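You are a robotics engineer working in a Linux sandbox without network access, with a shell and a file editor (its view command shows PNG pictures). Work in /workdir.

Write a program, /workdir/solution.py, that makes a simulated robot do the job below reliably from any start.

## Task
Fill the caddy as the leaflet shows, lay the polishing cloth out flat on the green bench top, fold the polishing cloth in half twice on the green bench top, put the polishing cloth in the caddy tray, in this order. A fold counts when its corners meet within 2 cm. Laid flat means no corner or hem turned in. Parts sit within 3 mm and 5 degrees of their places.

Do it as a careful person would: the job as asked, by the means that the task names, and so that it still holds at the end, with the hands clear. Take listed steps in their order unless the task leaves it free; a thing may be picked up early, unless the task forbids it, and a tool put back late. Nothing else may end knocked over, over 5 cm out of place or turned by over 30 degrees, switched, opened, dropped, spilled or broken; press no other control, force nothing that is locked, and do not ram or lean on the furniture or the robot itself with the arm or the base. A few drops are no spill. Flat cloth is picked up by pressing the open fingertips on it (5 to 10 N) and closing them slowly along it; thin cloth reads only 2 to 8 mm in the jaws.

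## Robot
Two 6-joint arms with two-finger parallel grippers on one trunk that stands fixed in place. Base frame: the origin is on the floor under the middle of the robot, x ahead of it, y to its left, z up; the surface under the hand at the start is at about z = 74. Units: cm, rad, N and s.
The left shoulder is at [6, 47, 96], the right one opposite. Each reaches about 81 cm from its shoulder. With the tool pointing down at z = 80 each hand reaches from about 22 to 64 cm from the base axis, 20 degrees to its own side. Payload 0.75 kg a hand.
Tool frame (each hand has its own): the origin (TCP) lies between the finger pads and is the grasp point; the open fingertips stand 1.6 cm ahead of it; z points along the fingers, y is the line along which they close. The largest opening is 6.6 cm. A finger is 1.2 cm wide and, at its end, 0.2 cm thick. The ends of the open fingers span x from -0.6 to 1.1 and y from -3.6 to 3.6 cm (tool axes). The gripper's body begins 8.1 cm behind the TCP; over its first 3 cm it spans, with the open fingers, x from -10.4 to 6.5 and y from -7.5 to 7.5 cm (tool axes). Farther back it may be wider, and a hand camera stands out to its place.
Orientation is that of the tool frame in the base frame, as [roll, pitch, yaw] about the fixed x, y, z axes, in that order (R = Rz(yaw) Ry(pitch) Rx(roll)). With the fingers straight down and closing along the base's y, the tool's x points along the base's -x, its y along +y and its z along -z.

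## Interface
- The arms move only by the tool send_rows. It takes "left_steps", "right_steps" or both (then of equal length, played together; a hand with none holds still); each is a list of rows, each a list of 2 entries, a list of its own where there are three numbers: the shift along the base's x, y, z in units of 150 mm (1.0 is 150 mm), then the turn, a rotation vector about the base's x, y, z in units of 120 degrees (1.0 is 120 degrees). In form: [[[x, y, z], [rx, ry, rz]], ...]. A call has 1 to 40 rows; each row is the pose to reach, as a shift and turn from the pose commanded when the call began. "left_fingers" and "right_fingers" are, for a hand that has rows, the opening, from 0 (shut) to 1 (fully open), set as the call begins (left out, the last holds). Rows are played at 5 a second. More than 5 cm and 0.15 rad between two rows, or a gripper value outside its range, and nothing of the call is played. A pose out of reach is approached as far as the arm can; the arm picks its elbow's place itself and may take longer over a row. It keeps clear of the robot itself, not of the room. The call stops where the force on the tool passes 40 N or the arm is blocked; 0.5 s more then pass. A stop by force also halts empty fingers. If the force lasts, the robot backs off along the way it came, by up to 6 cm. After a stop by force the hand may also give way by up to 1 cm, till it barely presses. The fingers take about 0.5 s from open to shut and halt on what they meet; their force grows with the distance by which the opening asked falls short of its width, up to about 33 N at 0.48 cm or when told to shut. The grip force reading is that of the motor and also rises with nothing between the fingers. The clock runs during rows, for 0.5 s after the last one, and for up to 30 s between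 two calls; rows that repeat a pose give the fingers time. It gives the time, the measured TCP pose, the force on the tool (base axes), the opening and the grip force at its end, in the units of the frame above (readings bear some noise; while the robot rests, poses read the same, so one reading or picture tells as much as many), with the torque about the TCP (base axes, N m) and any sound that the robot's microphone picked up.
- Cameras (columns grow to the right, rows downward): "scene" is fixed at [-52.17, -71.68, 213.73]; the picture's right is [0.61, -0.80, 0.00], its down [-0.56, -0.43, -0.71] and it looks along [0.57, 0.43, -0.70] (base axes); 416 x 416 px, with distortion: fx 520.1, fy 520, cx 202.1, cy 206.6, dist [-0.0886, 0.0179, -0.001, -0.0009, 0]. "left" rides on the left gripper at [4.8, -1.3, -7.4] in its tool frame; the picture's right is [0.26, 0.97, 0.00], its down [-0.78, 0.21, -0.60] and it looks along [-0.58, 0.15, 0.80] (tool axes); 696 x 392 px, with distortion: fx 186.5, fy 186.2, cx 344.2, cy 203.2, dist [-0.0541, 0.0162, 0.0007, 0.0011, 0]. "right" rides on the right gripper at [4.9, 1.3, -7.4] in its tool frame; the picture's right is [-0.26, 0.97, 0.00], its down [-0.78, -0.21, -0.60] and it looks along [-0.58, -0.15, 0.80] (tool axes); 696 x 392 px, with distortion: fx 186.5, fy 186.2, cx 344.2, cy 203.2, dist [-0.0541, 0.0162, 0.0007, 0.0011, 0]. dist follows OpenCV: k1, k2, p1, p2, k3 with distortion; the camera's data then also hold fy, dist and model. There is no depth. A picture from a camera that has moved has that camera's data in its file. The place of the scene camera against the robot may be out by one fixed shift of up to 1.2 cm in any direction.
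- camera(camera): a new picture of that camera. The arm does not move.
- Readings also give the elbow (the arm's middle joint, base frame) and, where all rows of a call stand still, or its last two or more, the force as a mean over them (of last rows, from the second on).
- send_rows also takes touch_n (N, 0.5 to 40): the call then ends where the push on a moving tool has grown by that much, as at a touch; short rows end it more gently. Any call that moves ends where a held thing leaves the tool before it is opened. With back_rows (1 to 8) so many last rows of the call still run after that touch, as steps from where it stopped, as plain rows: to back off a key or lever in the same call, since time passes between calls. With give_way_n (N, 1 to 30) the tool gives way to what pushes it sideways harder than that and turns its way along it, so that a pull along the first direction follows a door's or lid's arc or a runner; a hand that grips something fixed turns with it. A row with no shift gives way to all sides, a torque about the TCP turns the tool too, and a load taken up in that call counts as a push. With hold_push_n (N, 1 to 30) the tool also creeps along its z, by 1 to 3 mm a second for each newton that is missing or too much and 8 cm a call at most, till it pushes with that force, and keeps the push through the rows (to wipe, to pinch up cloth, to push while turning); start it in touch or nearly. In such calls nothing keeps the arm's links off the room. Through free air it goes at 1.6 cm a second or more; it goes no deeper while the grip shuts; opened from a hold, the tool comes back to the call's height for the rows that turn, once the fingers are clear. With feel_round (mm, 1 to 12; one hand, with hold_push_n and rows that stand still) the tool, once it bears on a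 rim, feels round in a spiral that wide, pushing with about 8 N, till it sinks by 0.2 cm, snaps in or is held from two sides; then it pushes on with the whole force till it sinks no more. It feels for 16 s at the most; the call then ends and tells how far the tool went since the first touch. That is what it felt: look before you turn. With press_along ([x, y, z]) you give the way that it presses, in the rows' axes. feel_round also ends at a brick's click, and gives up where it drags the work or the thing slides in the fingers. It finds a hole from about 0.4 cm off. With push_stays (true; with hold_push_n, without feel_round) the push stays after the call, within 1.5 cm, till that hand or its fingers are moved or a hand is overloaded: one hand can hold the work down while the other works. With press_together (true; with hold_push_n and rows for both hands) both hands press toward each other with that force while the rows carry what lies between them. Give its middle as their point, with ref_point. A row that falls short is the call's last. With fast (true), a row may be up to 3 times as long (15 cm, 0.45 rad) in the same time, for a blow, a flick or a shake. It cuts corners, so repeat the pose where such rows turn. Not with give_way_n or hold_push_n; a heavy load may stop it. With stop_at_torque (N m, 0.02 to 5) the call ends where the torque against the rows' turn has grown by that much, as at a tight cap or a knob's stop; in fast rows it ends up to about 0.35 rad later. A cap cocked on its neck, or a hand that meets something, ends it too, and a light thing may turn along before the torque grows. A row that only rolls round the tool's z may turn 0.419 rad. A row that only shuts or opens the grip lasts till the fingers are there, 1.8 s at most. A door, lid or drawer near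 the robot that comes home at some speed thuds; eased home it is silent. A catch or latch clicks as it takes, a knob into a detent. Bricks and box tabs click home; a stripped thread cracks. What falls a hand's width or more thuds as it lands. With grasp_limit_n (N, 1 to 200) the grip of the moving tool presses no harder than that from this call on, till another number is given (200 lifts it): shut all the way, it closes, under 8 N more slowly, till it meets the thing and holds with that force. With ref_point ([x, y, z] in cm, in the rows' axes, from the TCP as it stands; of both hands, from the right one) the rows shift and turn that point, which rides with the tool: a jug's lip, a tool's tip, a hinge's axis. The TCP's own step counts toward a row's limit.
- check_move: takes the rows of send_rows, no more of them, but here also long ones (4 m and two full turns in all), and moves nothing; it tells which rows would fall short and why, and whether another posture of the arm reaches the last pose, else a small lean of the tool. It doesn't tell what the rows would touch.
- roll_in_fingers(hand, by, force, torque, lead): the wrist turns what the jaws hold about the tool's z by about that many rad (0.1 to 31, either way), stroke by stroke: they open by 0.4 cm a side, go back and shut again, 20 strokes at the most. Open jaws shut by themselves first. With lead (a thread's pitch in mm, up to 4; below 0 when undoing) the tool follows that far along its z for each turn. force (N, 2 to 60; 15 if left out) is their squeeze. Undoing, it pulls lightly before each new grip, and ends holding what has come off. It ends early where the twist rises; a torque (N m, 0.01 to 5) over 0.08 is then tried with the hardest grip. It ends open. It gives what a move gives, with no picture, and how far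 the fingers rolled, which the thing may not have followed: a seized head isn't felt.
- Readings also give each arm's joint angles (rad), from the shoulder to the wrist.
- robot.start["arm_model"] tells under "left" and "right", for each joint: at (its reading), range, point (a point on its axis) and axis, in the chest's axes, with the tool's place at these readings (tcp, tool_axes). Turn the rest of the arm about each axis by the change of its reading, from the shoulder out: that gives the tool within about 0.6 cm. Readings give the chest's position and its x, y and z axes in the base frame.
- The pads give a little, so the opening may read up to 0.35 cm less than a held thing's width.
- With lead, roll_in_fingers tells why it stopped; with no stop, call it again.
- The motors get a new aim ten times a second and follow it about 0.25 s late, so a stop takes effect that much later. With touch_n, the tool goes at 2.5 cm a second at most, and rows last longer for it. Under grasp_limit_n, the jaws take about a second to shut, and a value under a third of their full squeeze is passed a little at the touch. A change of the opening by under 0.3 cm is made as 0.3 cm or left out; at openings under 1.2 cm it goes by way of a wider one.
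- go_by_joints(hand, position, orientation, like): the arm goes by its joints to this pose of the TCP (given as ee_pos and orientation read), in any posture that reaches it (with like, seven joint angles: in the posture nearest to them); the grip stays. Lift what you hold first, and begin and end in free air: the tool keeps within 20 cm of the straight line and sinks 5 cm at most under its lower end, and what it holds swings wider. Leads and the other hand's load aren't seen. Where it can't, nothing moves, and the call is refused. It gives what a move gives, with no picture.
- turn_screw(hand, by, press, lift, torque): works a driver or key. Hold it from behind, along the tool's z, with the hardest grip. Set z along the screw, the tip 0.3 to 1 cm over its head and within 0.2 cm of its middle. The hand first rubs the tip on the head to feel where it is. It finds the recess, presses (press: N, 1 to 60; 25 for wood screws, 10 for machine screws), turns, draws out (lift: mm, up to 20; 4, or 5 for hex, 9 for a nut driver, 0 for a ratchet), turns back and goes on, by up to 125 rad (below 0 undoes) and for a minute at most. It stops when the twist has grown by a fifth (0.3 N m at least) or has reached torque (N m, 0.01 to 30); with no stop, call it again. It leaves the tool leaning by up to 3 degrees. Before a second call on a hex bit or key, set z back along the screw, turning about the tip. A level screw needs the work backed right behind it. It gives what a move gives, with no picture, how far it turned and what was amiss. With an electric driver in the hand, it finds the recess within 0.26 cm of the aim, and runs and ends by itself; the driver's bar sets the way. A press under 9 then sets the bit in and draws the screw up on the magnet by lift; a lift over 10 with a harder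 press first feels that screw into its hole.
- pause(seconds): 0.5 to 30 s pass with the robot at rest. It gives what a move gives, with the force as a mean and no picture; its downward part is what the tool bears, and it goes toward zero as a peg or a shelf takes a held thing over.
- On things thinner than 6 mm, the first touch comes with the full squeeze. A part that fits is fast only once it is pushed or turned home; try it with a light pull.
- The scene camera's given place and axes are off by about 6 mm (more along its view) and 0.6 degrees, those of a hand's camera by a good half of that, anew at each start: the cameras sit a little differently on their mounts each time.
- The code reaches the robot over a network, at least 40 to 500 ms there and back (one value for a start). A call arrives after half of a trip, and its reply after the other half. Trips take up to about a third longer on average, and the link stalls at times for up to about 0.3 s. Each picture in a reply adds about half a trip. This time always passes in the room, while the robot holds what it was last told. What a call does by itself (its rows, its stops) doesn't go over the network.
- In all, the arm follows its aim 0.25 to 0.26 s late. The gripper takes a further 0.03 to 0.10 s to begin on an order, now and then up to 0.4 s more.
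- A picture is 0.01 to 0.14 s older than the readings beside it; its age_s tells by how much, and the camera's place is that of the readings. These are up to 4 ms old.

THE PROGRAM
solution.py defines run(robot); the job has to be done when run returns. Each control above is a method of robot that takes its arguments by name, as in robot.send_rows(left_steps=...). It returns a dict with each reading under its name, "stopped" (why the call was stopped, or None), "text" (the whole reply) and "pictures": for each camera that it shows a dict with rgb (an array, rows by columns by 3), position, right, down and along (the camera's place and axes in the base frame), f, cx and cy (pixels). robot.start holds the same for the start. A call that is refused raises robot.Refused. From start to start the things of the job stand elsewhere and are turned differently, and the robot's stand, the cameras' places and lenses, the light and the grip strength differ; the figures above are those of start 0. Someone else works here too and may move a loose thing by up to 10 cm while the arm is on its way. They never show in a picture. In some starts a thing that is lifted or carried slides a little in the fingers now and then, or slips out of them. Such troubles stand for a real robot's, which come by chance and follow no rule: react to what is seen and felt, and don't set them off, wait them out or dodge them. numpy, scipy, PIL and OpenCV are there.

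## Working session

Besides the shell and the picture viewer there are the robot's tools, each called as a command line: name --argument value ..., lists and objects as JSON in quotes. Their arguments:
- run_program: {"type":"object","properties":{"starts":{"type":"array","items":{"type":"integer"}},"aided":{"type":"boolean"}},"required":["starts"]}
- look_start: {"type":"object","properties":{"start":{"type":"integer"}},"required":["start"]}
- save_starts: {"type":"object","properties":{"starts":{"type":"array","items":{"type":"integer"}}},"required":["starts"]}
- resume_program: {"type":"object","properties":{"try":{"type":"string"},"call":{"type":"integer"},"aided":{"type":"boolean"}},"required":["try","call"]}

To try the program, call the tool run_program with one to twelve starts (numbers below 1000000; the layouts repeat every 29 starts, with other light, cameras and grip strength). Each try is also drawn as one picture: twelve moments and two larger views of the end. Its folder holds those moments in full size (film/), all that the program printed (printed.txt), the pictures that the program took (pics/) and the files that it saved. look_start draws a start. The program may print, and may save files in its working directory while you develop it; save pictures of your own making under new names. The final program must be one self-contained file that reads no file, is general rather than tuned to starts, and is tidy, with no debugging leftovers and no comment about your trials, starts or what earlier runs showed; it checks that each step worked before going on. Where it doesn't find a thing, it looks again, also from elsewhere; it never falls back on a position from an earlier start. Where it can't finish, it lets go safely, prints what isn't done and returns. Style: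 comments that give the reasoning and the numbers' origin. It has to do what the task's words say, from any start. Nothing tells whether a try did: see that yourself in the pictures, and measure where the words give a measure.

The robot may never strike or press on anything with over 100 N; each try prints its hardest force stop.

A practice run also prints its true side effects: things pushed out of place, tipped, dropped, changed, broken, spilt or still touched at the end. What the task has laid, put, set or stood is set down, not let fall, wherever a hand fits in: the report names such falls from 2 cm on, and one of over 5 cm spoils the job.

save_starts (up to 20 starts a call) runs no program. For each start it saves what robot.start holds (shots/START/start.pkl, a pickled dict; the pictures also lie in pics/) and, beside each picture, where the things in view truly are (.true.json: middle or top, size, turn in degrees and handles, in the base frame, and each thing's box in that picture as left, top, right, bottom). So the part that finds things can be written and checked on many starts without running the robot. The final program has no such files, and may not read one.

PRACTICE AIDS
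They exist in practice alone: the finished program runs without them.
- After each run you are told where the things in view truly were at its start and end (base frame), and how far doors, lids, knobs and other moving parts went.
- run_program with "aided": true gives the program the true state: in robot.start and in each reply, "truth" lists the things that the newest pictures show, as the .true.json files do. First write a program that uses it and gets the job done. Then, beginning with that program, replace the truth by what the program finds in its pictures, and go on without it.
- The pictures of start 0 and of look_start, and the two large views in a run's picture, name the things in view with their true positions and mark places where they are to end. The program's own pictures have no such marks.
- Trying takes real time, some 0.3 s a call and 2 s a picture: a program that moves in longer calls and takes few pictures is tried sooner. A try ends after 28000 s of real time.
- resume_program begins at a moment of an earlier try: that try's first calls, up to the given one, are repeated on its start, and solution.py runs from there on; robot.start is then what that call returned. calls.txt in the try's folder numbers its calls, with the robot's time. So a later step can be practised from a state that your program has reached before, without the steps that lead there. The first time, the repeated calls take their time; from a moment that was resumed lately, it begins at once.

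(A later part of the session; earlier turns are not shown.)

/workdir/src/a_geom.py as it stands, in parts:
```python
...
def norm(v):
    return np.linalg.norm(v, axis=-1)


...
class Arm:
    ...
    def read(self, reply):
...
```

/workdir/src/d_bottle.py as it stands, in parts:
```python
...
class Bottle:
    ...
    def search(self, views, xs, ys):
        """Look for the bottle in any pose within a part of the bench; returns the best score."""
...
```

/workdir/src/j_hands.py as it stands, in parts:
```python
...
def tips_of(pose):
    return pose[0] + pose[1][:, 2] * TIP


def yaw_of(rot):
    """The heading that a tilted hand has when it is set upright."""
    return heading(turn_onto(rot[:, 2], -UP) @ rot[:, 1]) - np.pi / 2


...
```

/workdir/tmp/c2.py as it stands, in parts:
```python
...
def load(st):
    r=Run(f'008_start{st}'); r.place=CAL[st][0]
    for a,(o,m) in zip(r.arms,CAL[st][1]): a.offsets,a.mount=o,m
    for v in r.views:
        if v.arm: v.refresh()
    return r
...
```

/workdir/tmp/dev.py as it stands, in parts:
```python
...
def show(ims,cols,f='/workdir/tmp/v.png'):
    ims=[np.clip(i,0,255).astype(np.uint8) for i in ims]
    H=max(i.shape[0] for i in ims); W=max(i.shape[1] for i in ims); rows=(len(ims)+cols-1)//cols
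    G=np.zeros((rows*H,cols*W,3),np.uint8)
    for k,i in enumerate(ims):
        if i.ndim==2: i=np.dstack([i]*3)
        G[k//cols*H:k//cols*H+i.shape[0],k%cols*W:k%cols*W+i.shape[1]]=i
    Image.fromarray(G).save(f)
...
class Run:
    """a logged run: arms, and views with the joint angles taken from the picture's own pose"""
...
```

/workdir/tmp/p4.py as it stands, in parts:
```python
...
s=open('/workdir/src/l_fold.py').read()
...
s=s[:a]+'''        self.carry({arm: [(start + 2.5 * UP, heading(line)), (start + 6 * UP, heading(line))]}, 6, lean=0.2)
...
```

View /workdir/tmp/v.png

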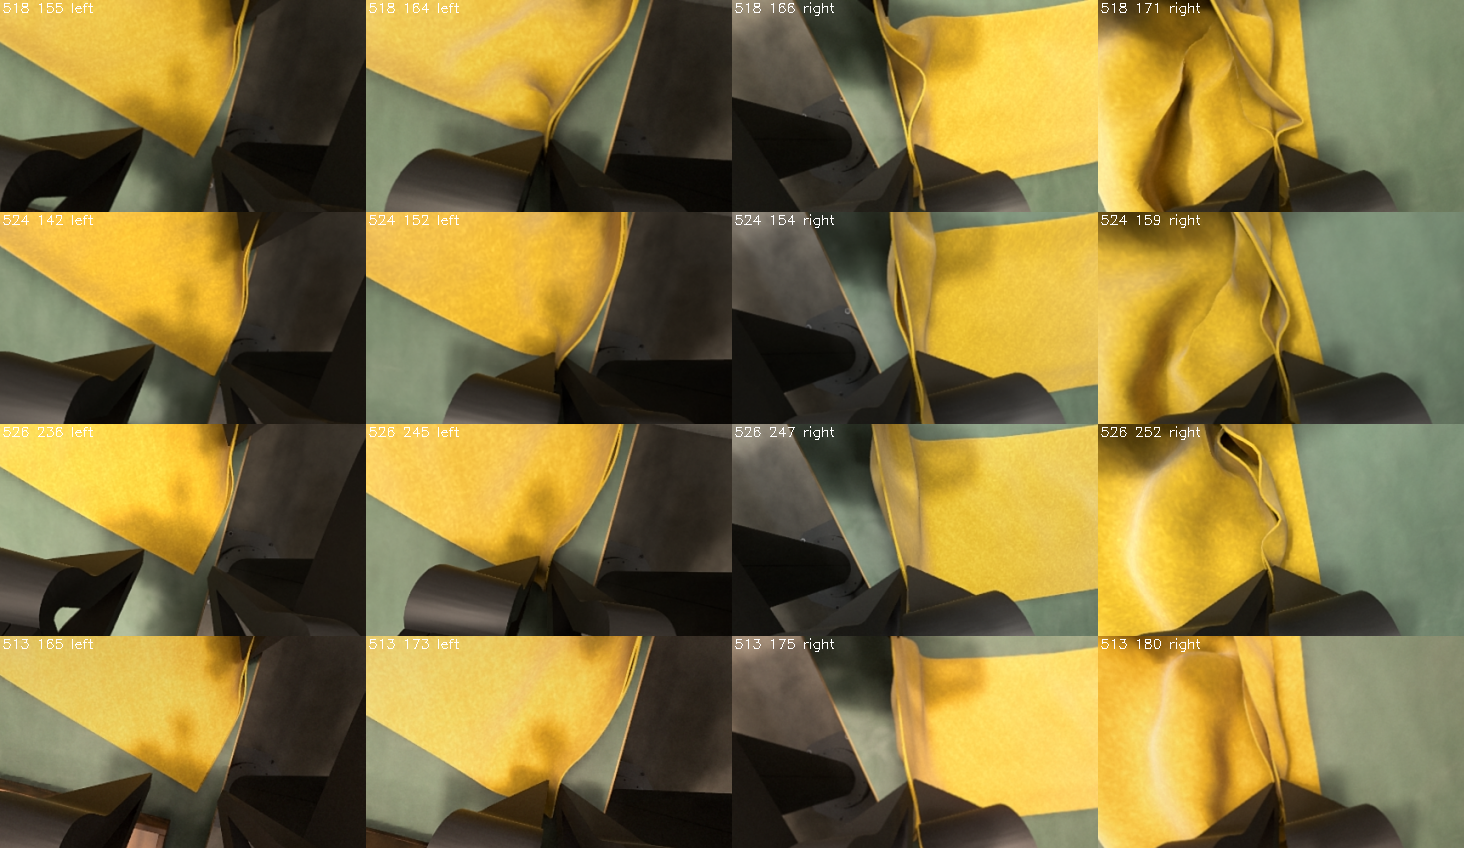

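```bash
cd /workdir/tmp; cat > tt.py <<'EOF'
from dev import *
run,a,b=sys.argv[1],int(sys.argv[2]),int(sys.argv[3])
R=Run(run); c=pickle.load(open(f'/workdir/runs/{run}/cal.pkl','rb'))
for x,(o,m) in zip(R.arms,c[0]): x.offsets,x.mount=o,m
for d in R.log[a-1:b]:
    if d['call']=='camera': continue
    k=d['args']; s=f"{d['n']} "+''.join(s[0].upper()+str(len(k[s+'_steps']))+(f"f{k[s+'_fingers']*6.6:.1f}" if s+'_fingers' in k else '') for s in('left','right') if s+'_steps' in k)
    for x in R.arms:
        x.read(d); P=x.pose; s+=f" | {tips_of(P).round(1)} tilt {np.degrees(np.arccos(-P[1][2,2])):.0f} yaw {np.degrees(yaw_of(P[1])):.0f} jawz {P[1][2,1]:.2f} w{x.width:.2f} F{x.force.round(0)}"
    print(s,d['stopped'] or '', 'SHORT' if 'out of reach' in d['text'] else '')
EOF
python3 tt.py 057_start524 152 167; python3 tt.py 057_start513 173 188;python3 tt.py 057_start518 169 179; python3 - <<'EOF'
from dev import *
ims=[]
for s,ns in((518,(171,176,181)),(524,(159,164,169)),(513,(180,185,190))):
    R=Run(f'057_start{s}')
    for v in R.views:
        if v.n in ns:
            im=cv2.resize(v.rgb[0:250,130:560] if v.n!=ns[-1] else v.rgb[40:165,240:455],(430,250),interpolation=cv2.INTER_CUBIC); cv2.putText(im,f'{s} {v.n} {v.name}',(2,12),0,.45,(255,255,255)); ims.append(im)
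show(ims,3)
EOF
```

```text
153 L13R13 | [31.5 -2.3 78.8] tilt 25 yaw 72 jawz -0.30 w0.28 F[-0. -0. -5.] | [ 28.2 -11.9  80. ] tilt 26 yaw -96 jawz 0.19 w0.24 F[ 1.  0. -5.]  
155 L10R10 | [25.6 -0.9 85.5] tilt 26 yaw 72 jawz -0.28 w0.28 F[ 3. -7. -3.] | [ 22.7 -10.   85.4] tilt 26 yaw -89 jawz 0.18 w0.24 F[ 1.  1. -5.]  
156 L13R13 | [34.5 -3.6 85. ] tilt 26 yaw 71 jawz -0.32 w0.28 F[-4.  7.  0.] | [ 31.3 -13.1  85. ] tilt 25 yaw -101 jawz 0.18 w0.24 F[-3. -3.  2.]  
158 L20R20 | [47.8 -7.4 75.2] tilt 32 yaw 67 jawz -0.46 w0.28 F[ 6. -9. -2.] | [ 43.9 -16.   75.1] tilt 18 yaw -112 jawz 0.15 w0.24 F[-6. -4.  9.]  
160 L3f2.4 | [47.8 -7.4 75.2] tilt 32 yaw 67 jawz -0.46 w2.38 F[-1.  1. -2.] | [ 44.  -16.   75.1] tilt 18 yaw -112 jawz 0.16 w0.24 F[-6. -4.  8.]  
161 L6 | [49.3 -8.  81. ] tilt 31 yaw 68 jawz -0.44 w2.38 F[ 0. -2. -5.] | [ 44.  -16.   75.1] tilt 18 yaw -112 jawz 0.16 w0.24 F[-5. -3.  8.]  
162 R2 | [49.4 -8.  81.1] tilt 31 yaw 68 jawz -0.44 w2.38 F[ 1. -0. -4.] | [ 44.1 -16.   75.1] tilt 18 yaw -113 jawz 0.14 w0.24 F[-7. -4. 10.]  
163 R2 | [49.4 -8.  81.2] tilt 31 yaw 68 jawz -0.44 w2.38 F[ 2. -2. -4.] | [ 44.1 -16.   75.1] tilt 17 yaw -113 jawz 0.14 w0.24 F[-8. -4. 10.]  
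165 R3f4.5 | [49.5 -8.1 81.4] tilt 31 yaw 67 jawz -0.45 w2.38 F[ 1. -2. -4.] | [ 44.1 -16.   75.1] tilt 17 yaw -113 jawz 0.14 w4.51 F[-0.  0. -1.]  
166 R7 | [49.5 -8.1 81.6] tilt 31 yaw 68 jawz -0.45 w2.38 F[ 3. -3. -3.] | [ 47.7 -18.6  81.1] tilt 16 yaw -114 jawz 0.13 w4.55 F[ 1.  0. -5.]  
167 L23 | [ 36.2  54.6 100.3] tilt 2 yaw 14 jawz -0.03 w2.38 F[7. 2. 1.] | [ 47.8 -18.5  81.4] tilt 16 yaw -114 jawz 0.13 w4.55 F[ 1.  1. -4.]  
174 L13R13 | [31.3 -2.9 78.8] tilt 25 yaw 72 jawz -0.30 w0.23 F[ 1. -1. -5.] | [ 28.5 -12.8  80.1] tilt 26 yaw -97 jawz 0.19 w0.23 F[-0.  2. -5.]  
176 L10R10 | [25.5 -1.1 85.4] tilt 26 yaw 72 jawz -0.28 w0.23 F[ 2. -8. -3.] | [ 22.5 -10.9  85.3] tilt 26 yaw -90 jawz 0.18 w0.23 F[ 1.  2. -4.]  
177 L13R13 | [34.4 -4.2 84.9] tilt 25 yaw 72 jawz -0.31 w0.23 F[-4.  6.  2.] | [ 30.9 -14.   85. ] tilt 25 yaw -101 jawz 0.19 w0.23 F[-2. -3.  1.]  
179 L21R21 | [48.8 -8.9 74.6] tilt 40 yaw 69 jawz -0.55 w0.23 F[ 1. -3.  5.] | [ 44.9 -17.9  75.2] tilt 18 yaw -111 jawz 0.16 w0.23 F[-7. -2.  8.]  
181 L3f2.4 | [49.2 -8.9 75. ] tilt 41 yaw 69 jawz -0.56 w2.39 F[-0.  2.  2.] | [ 45.  -17.9  75.2] tilt 18 yaw -111 jawz 0.16 w0.23 F[-7. -1.  8.]  
182 L7 | [51.  -9.3 81.7] tilt 40 yaw 70 jawz -0.55 w2.44 F[ 4. -5. -4.] | [ 45.  -17.9  75.2] tilt 18 yaw -111 jawz 0.16 w0.23 F[-6. -2.  7.]  
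183 R2 | [51.  -9.4 81.7] tilt 40 yaw 70 jawz -0.55 w2.44 F[ 2. -4. -3.] | [ 45.2 -18.1  75.1] tilt 18 yaw -111 jawz 0.17 w0.23 F[-2.  2. 11.]  
184 R2 | [51.  -9.4 81.8] tilt 40 yaw 70 jawz -0.55 w2.44 F[ 3. -5. -5.] | [ 45.3 -18.2  75.1] tilt 18 yaw -111 jawz 0.16 w0.23 F[-5.  2. 11.]  
186 R3f4.5 | [51.  -9.4 82. ] tilt 40 yaw 70 jawz -0.55 w2.44 F[ 4. -4. -4.] | [ 45.2 -18.1  75.1] tilt 18 yaw -111 jawz 0.16 w4.53 F[-1. -1.  0.]  SHORT
187 R7 | [51.1 -9.4 82.1] tilt 40 yaw 70 jawz -0.55 w2.44 F[ 4. -5. -5.] | [ 49.4 -21.5  81.2] tilt 18 yaw -111 jawz 0.17 w4.53 F[ 0.  1. -5.]  
188 L23 | [ 36.2  54.4 100.1] tilt 2 yaw 14 jawz -0.03 w2.44 F[6. 2. 1.] | [ 49.4 -21.5  81.4] tilt 19 yaw -111 jawz 0.17 w4.53 F[ 1.  1. -3.]  
170 L20R20 | [47.1 -7.5 75.1] tilt 32 yaw 71 jawz -0.44 w0.26 F[ 6. -8. -3.] | [ 44.4 -16.3  75. ] tilt 17 yaw -108 jawz 0.17 w0.33 F[-2. -1.  4.]  
172 L3f2.4 | [47.4 -7.2 75.1] tilt 32 yaw 71 jawz -0.44 w2.37 F[ 1. -2. -2.] | [ 44.4 -16.3  75. ] tilt 17 yaw -108 jawz 0.17 w0.33 F[-1. -2.  6.]  
173 L7 | [49.8 -7.2 80.8] tilt 31 yaw 73 jawz -0.42 w2.37 F[ 2. -2. -4.] | [ 44.4 -16.3  75. ] tilt 17 yaw -108 jawz 0.17 w0.33 F[-2. -1.  4.]  
174 R2 | [49.8 -7.2 81.4] tilt 31 yaw 73 jawz -0.43 w2.37 F[ 5. -6. -2.] | [ 44.5 -16.6  74.9] tilt 17 yaw -108 jawz 0.16 w0.33 F[2. 2. 4.]  
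175 R2 | [49.8 -7.3 81.6] tilt 31 yaw 73 jawz -0.43 w2.37 F[ 9. -9. -3.] | [ 44.5 -16.9  74.9] tilt 17 yaw -109 jawz 0.17 w0.33 F[2. 4. 4.]  
177 R3f2.6 | [49.9 -7.3 81.7] tilt 31 yaw 73 jawz -0.43 w2.37 F[ 3. -4. -3.] | [ 44.8 -17.2  74.9] tilt 17 yaw -109 jawz 0.17 w2.57 F[1. 1. 6.]  
178 R7 | [49.9 -7.3 81.7] tilt 31 yaw 73 jawz -0.43 w2.37 F[ 4. -5. -2.] | [ 46.4 -17.8  81.3] tilt 17 yaw -108 jawz 0.16 w2.61 F[ 0.  2. -5.]  
179 L23 | [ 36.1  54.5 100.5] tilt 2 yaw 14 jawz -0.03 w2.37 F[6. 2. 0.] | [ 46.6 -17.8  81.6] tilt 17 yaw -108 jawz 0.16 w2.61 F[ 2.  1. -3.]  
```

View /workdir/tmp/v.png

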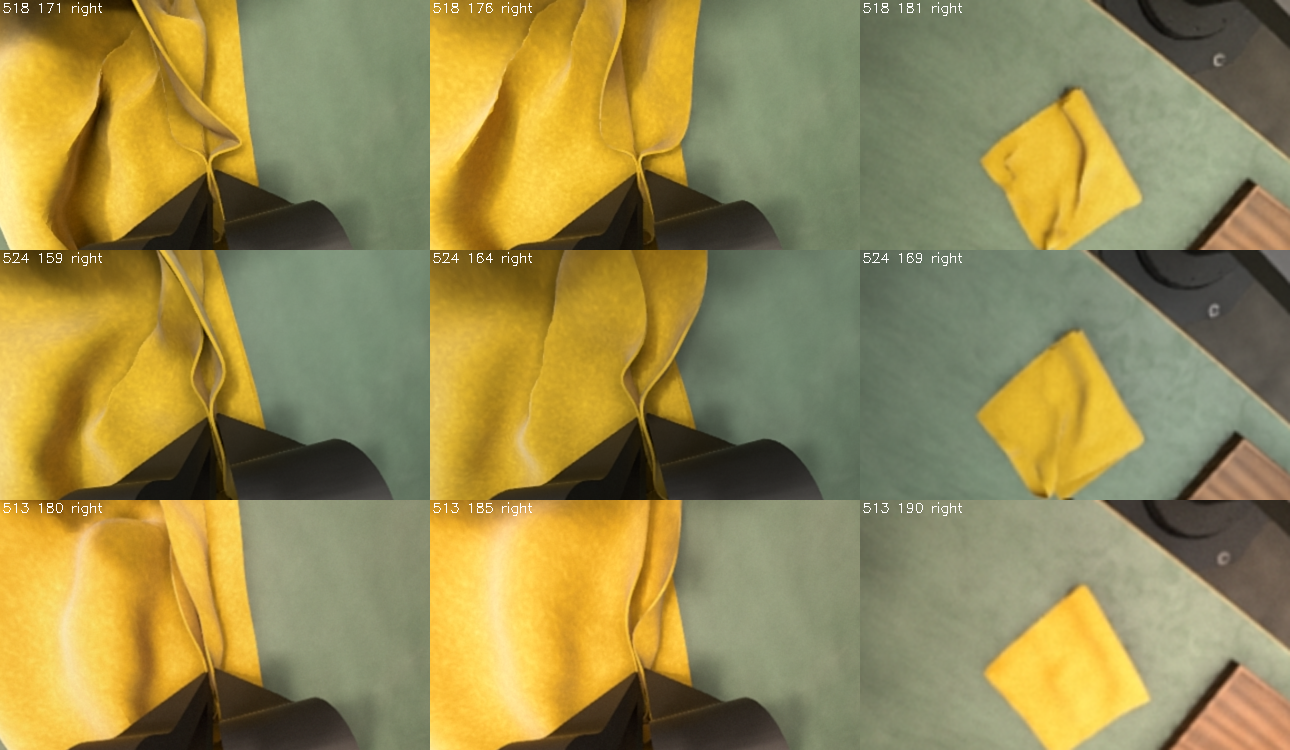

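```bash
cd /workdir; for f in $(grep -l "in tray\|^TRAY" runs/0[3-5]*/log.txt); do echo "== $f"; grep -E -B6 -A1 "^  drawn \[|^  in tray" $f | grep -E "^  (shut|side|up|in tray)|^LOOK" | sed 's/ open .*//' | cut -c1-170; done; cd tmp; python3 - <<'EOF'
import glob,re,ast,numpy as np
np.set_printoptions(precision=2,suppress=True)
rows=[]
for f in sorted(glob.glob('/workdir/runs/05[67]_start*/log.txt')+glob.glob('/workdir/runs/046_start*/log.txt')):
    for l in open(f):
        if l.startswith('LOOK fold_once'):
            C=np.array(ast.literal_eval(re.search(r'T(\[\[.*?\]\])',l).group(1))); o=np.argsort(C[:,0]); n,fa=o[:2],o[2:]
            # the top layer: the pair of neighbours with the greater height
            pairs=[(i,j) for i in n for j in fa if (i-j)%2]; pairs.sort(key=lambda p:C[p[0],2]+C[p[1],2]); b,t=pairs
            u=C[b[1]]-C[b[0]]; u[2]=0; u/=np.linalg.norm(u); v=np.cross([0,0,1],u)
            d=[(C[t[k]]-C[b[k]])@w for k in(0,1) for w in(u,v)]; rows.append(d); print(f[14:26],np.array(d),C[list(t),2],C[list(b),2])
rows=np.array(rows); print(rows.mean(0),np.median(rows,0),rows.std(0))
EOF
```

```text
== runs/032_start482/log.txt
== runs/033_start497/log.txt
  shut [[0.98, 0.09, 1.08, 9.4], [1.25, 0.19, 0.94, 8.8]] 699.9
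  up 1.01 0.86 T[[45.8,-0.9,0.7],[48.4,-1.1,0.1],[48.4,-1.2,0.3],[48.6,-1.1,0.4]]
  in tray T[[41.8,30.4,0.7],[44.9,28.9,0.7],[46.5,10.5,0.1],[48.4,9.9,1.9]]
== runs/033_start499/log.txt
  shut [[1.59, -0.09, 0.81, 9.1], [1.75, 0.98, 0.59, 8.6]] 566.3
  up 0.42 0.39 T[[49.4,-4.6,0.3],[35.1,-16.3,3.5],[47.8,-3.6,0.1],[46.3,-2.8,0.5]]
  in tray T[[46.1,24.9,0.7],[33.2,11.0,3.0],[42.4,27.0,0.7],[41.6,27.4,1.2]]
== runs/033_start500/log.txt
  shut [[1.55, -0.18, 0.95, 10.0], [1.66, 0.53, 0.51, 8.1]] 560.6
  up 0.95 0.38 T[[49.4,-1.9,0.1],[48.5,-1.8,0.9],[48.4,-3.2,0.6],[36.3,-11.8,1.0]]
  in tray T[[42.6,25.0,0.9],[46.3,22.2,1.7],[45.6,18.5,1.8],[40.9,24.4,0.9]]
== runs/033_start501/log.txt
  shut [[1.36, 0.22, 0.67, 9.7], [1.9, 0.73, 0.3, 9.6]] 722.6
  up 0.37 0.3 T[[49.1,-2.6,2.0],[35.5,-13.1,4.1],[51.1,-3.9,0.2],[49.0,-1.8,0.2]]
  in tray T[[46.5,25.9,2.4],[31.7,13.6,3.1],[46.7,25.8,0.9],[46.3,26.7,1.5]]
== runs/033_start503/log.txt
  shut [[1.89, 0.22, 0.59, 9.2], [1.56, 0.46, 0.81, 10.6]] 630.4
  up 0.31 0.4 T[[49.0,-4.9,0.1],[35.1,-17.4,4.4],[47.9,-4.5,0.8],[49.0,-5.0,0.3]]
  in tray T[[45.3,21.8,0.7],[30.9,6.0,2.0],[43.2,22.6,1.1],[45.7,21.7,1.2]]
== runs/034_start482/log.txt
  shut [2.78, 0.32, 0.3, 8.4] 376.9 T[[61.2,-17.1,0.2],[30.9,-17.2,0.1],[32.5,-17.5,0.4],[60.8,-18.4,0.2]]
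LOOK fold2 73 427.9 1 0.28 [17.08, 16.8, 17.59, 15.81] 1.68 T[[50.0,-16.0,0.2],[34.4,-3.0,0.3],[53.5,-16.1,1.2],[49.1,-17.5,0.1]]
  side 0.17 [42.71, -2.73, 74.2] 0.0 [0.88, 1.08, 0.81, 0.18, 1.07, 0.81]
  shut [2.99, 0.9, 0.33, 10.0] T[[50.1,-16.3,0.2],[35.0,-2.9,2.6],[53.6,-16.7,0.9],[49.3,-17.9,0.1]]
  up 0.3 T[[50.1,-16.3,0.2],[34.3,-3.0,1.9],[53.3,-16.6,1.3],[49.3,-17.8,0.1]]
  in tray T[[45.9,12.4,0.7],[31.0,27.6,0.8],[49.8,13.1,1.3],[45.6,12.3,0.9]]
== runs/036_start482/log.txt
LOOK fold2 42 422.1 1 0.27 [14.7, 16.93, 16.26, 17.84] 2.01 T[[53.4,-6.2,0.2],[45.7,-3.1,0.1],[48.0,-12.6,0.2],[50.0,-12.1,0.1]]
  side 0.21 [41.89, 2.71, 74.2] 0.0 [0.84, 0.86, 1.26, 0.15, 0.81, 1.01]
  shut [3.33, 0.52, 0.59, 10.3] T[[53.5,-6.2,0.2],[45.7,-3.1,0.1],[48.0,-12.7,0.1],[50.3,-11.3,0.1]]
  up 0.33 T[[53.3,-5.5,0.2],[45.6,-2.7,0.1],[48.2,-12.0,0.1],[50.4,-10.6,0.1]]
  in tray T[[49.3,21.2,0.9],[46.0,26.8,0.7],[43.1,15.7,0.7],[45.4,16.2,0.7]]
== runs/040_start482/log.txt
LOOK fold2 55 442.9 1 0.27 [16.11, 16.14, 15.77, 16.39] 0.83 T[[50.6,-13.8,0.3],[36.1,-2.1,1.8],[50.7,-15.8,1.3],[50.2,-15.3,0.1]]
  side 0.17 [43.39, -1.33, 74.2] 0.0 [0.85, 1.04, 0.88, 0.19, 1.04, 0.78]
  shut [2.54, 0.45, 0.74, 9.6] T[[50.6,-14.0,0.3],[37.0,-1.0,1.8],[50.7,-16.1,1.2],[50.2,-15.5,0.1]]
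  up 0.41 T[[50.6,-14.0,0.3],[36.6,-1.3,2.4],[50.7,-16.0,1.3],[50.2,-15.4,0.1]]
  in tray T[[47.1,13.9,0.7],[32.3,27.4,2.2],[47.5,13.5,2.2],[46.9,13.9,0.9]]
== runs/045_start482/log.txt
  side 0.86 [43.32, -6.17, 74.2] 0.42
  shut [2.86, 0.42, 0.93, 10.0] T[[52.7,-18.2,0.3],[51.9,-18.4,1.8],[54.3,-18.2,0.7],[52.5,-19.4,0.2]]
  up 0.37 T[[52.7,-18.3,0.3],[51.8,-17.6,1.6],[54.3,-18.1,0.7],[52.5,-19.5,0.2]]
  in tray T[[45.4,13.3,0.7],[45.4,14.9,2.1],[47.7,14.3,1.2],[45.3,13.2,0.8]]
== runs/046_start506/log.txt
  side 0.2 [40.23, -1.28, 74.2] 0.0
  shut [3.0, 0.34, 0.41, 9.5] T[[45.8,-14.4,1.3],[49.2,-14.4,0.2],[49.1,-14.7,0.3],[50.4,-13.9,0.4]]
  up 0.41 T[[45.9,-14.2,1.3],[49.2,-14.3,0.2],[49.1,-14.7,0.3],[50.5,-13.5,0.3]]
  in tray T[[46.7,14.3,1.1],[37.7,3.2,1.0],[38.1,3.2,0.7],[49.6,13.9,0.9]]
== runs/052_start482/log.txt
  side 0.75 [42.93, -7.84, 74.2] 0.42
  shut [2.47, 0.37, 0.41, 10.4] T[[45.3,-21.5,0.2],[44.0,-20.2,2.0],[44.9,-20.5,2.7],[41.9,-22.9,0.1]]
  up 0.41 T[[45.3,-21.6,0.2],[44.4,-19.7,2.0],[43.5,-20.3,3.0],[41.9,-22.9,0.1]]
  in tray T[[44.5,12.7,0.7],[43.6,15.4,2.9],[45.4,14.3,2.9],[42.1,11.9,0.9]]
== runs/057_start513/log.txt
LOOK fold_again 192 407.6 2 0.26 [15.6, 16.01, 15.88, 15.75] 0.53 T[[46.1,-22.8,1.6],[45.7,-23.0,0.1],[46.0,-23.4,0.3],[46.4,-23.4,1.0]]
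  side 0.91 [44.79, -7.7, 74.2] 0.49
  shut [2.91, 0.24, 0.18, 11.0] T[[45.9,-23.0,1.6],[45.6,-23.0,0.1],[46.0,-23.5,0.3],[46.2,-23.6,1.1]]
  up 205 [45.82, -9.49, 74.0] [-0.39, -0.92, 0.0] 0.18 T[[45.8,-23.0,1.6],[45.6,-23.0,0.1],[46.0,-23.5,0.3],[46.2,-23.6,1.1]]
  in tray T[[45.1,6.8,2.6],[38.3,-2.2,0.1],[38.7,-2.3,0.1],[45.8,6.5,2.3]]
== runs/057_start526/log.txt
LOOK fold_again 264 523.3 2 0.26 [15.6, 15.78, 15.71, 15.93] 0.4 T[[45.4,-21.1,2.0],[45.6,-22.3,0.1],[46.1,-22.6,0.3],[46.2,-22.9,0.8]]
  side 0.74 [43.72, -7.32, 74.2] 0.42
  shut [3.28, 1.07, 0.23, 8.4] T[[45.1,-22.2,2.0],[45.2,-22.9,0.1],[45.7,-23.2,0.3],[45.7,-23.6,0.8]]
  up 277 [44.71, -9.05, 74.0] [-0.34, -0.94, 0.0] 0.22 T[[45.6,-21.4,1.7],[45.3,-22.6,0.1],[45.9,-22.8,0.3],[45.9,-23.1,0.8]]
  in tray T[[46.0,18.4,1.4],[44.0,16.0,0.7],[44.7,16.0,0.8],[44.9,16.0,1.4]]
046_start504 [ 0.5 -0.9  0.7 -0.9] [0.3 0.3] [0.3 0.1]
046_start505 [-0.18 -0.41 -0.17 -0.71] [0.3 0.1] [0.1 0.1]
046_start506 [-0.01 -0.7   0.29 -0.7 ] [0.2 0.4] [0.1 0.2]
046_start509 [-0.39  0.12 -0.36 -1.18] [0.2 0.5] [0.1 0.1]
046_start510 [-0.42 -0.38 -0.74 -2.46] [0.3 0.1] [0.1 0.1]
046_start511 [-0.7  -0.09 -0.61 -0.49] [0.1 0.7] [0.1 0.6]
046_start512 [ 0.13 -0.7  -0.26 -1.01] [0.2 0.4] [0.1 0.1]
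046_start515 [-0.19  0.21 -0.43 -0.99] [0.2 0.2] [0.1 0.1]
056_start516 [ 0.56 -0.46  0.65 -0.43] [1.  0.3] [0.1 0.1]
056_start518 [ 0.15 -0.17  0.16 -0.58] [0.4 0.2] [0.1 0.1]
056_start520 [-0.37  0.21 -0.39 -0.84] [0.5 0.2] [0.1 0.1]
056_start521 [-0.31  0.33 -0.19 -0.06] [0.1 0.2] [0.1 0.1]
056_start523 [-0.17 -0.15 -0.27 -0.9 ] [0.6 0.5] [0.4 0.1]
056_start524 [ 0.28 -0.35  1.37 -1.94] [0.2 1.1] [0.1 0.9]
056_start525 [-0.7  -0.1  -0.51 -0.77] [0.2 0.2] [0.1 0.2]
056_start526 [ 0.28 -0.23  0.23 -0.77] [0.1 0.3] [0.  0.1]
057_start504 [-0.76  0.69 -0.57 -0.51] [0.3 0.6] [0.1 0.7]
057_start513 [ 0.5  -0.26  0.44 -0.38] [0.3 0.3] [0.1 0.1]
057_start518 [-0.   -0.63 -0.   -0.32] [0.8 0.3] [0.1 0.1]
057_start524 [ 0.09 -0.6   0.12 -1.01] [1.  0.2] [0.2 0.1]
057_start526 [ 0.72 -0.6   0.63 -0.32] [0.1 0.2] [0.1 0.1]
[-0.05 -0.25  0.   -0.82] [-0.01 -0.26 -0.17 -0.77] [0.42 0.39 0.52 0.53]
```

```bash
cd /workdir/tmp; grep -h "pat" ../runs/046_start*/log.txt | grep -v "^V" | cut -c1-200 | head; python3 - <<'EOF'
from dev import *
ims=[]
for s,ns in((513,range(194,209)),(526,range(268,290))):
    R=Run(f'057_start{s}')
    for v in [v for v in R.views if v.n in ns][:4]:
        im=v.rgb[0:270,150:550].copy(); cv2.putText(im,f'{s} {v.n} {v.name}',(2,12),0,.45,(255,255,255)); ims.append(im)
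show(ims,4)
EOF
for s in 516 518 520 521 523 524 525 526; do echo -n "$s: "; grep -hE "^  lifted|^LOOK fold_again" ../runs/056_start$s/log.txt | cut -c1-75 | tr '\n' ' '; echo; done
```

```text
  patted T[[45.8,-14.3,1.2],[49.3,-14.3,0.1],[49.2,-14.6,0.2],[50.5,-13.8,0.3]] open 0.26 top 77.7
516:   lifted 190 0.2 0.23 stayed 0.16 [0.7, 12.18, 0.0] T[[27.6,-15.2,7.0],[28. LOOK fold_again 206 463.8 2 0.27 [15.59, 15.62, 16.27, 18.19] 1.21 T[[45.1, 
518: 
520:   lifted 160 0.2 0.16 stayed 1.0 [0.7, 12.14, 0.0] T[[28.1,-15.6,6.6],[24.7 
521:   lifted 238 0.27 0.24 stayed 0.0 [0.7, 11.25, 0.0] T[[26.9,-16.5,7.5],[26. LOOK fold_again 254 541.6 2 0.27 [15.7, 15.72, 15.85, 17.91] 1.75 T[[44.6,- 
523:   lifted 262 0.2 0.17 stayed 0.0 [0.7, 12.17, 0.0] T[[53.1,-24.0,0.1],[26.2 LOOK fold_again 278 656.3 2 0.26 [15.31, 15.83, 16.35, 16.06] 1.31 T[[46.5, 
524:   lifted 172 0.17 0.24 stayed 0.15 [0.7, 11.78, 0.0] T[[27.6,-15.8,7.3],[52 LOOK fold_again 188 506.2 2 0.3 [16.41, 20.94, 20.65, 14.5] 4.64 T[[54.2,-1 
525:   lifted 262 0.18 0.18 stayed 1.0 [0.7, 12.35, 0.0] T[[52.3,-24.8,0.3],[27. 
526:   lifted 183 0.16 0.24 stayed 0.0 [0.7, 11.85, 0.0] T[[27.8,-16.2,6.9],[52. LOOK fold_again 199 427.2 2 0.27 [16.44, 15.77, 15.76, 18.23] 2.32 T[[41.6, 
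```

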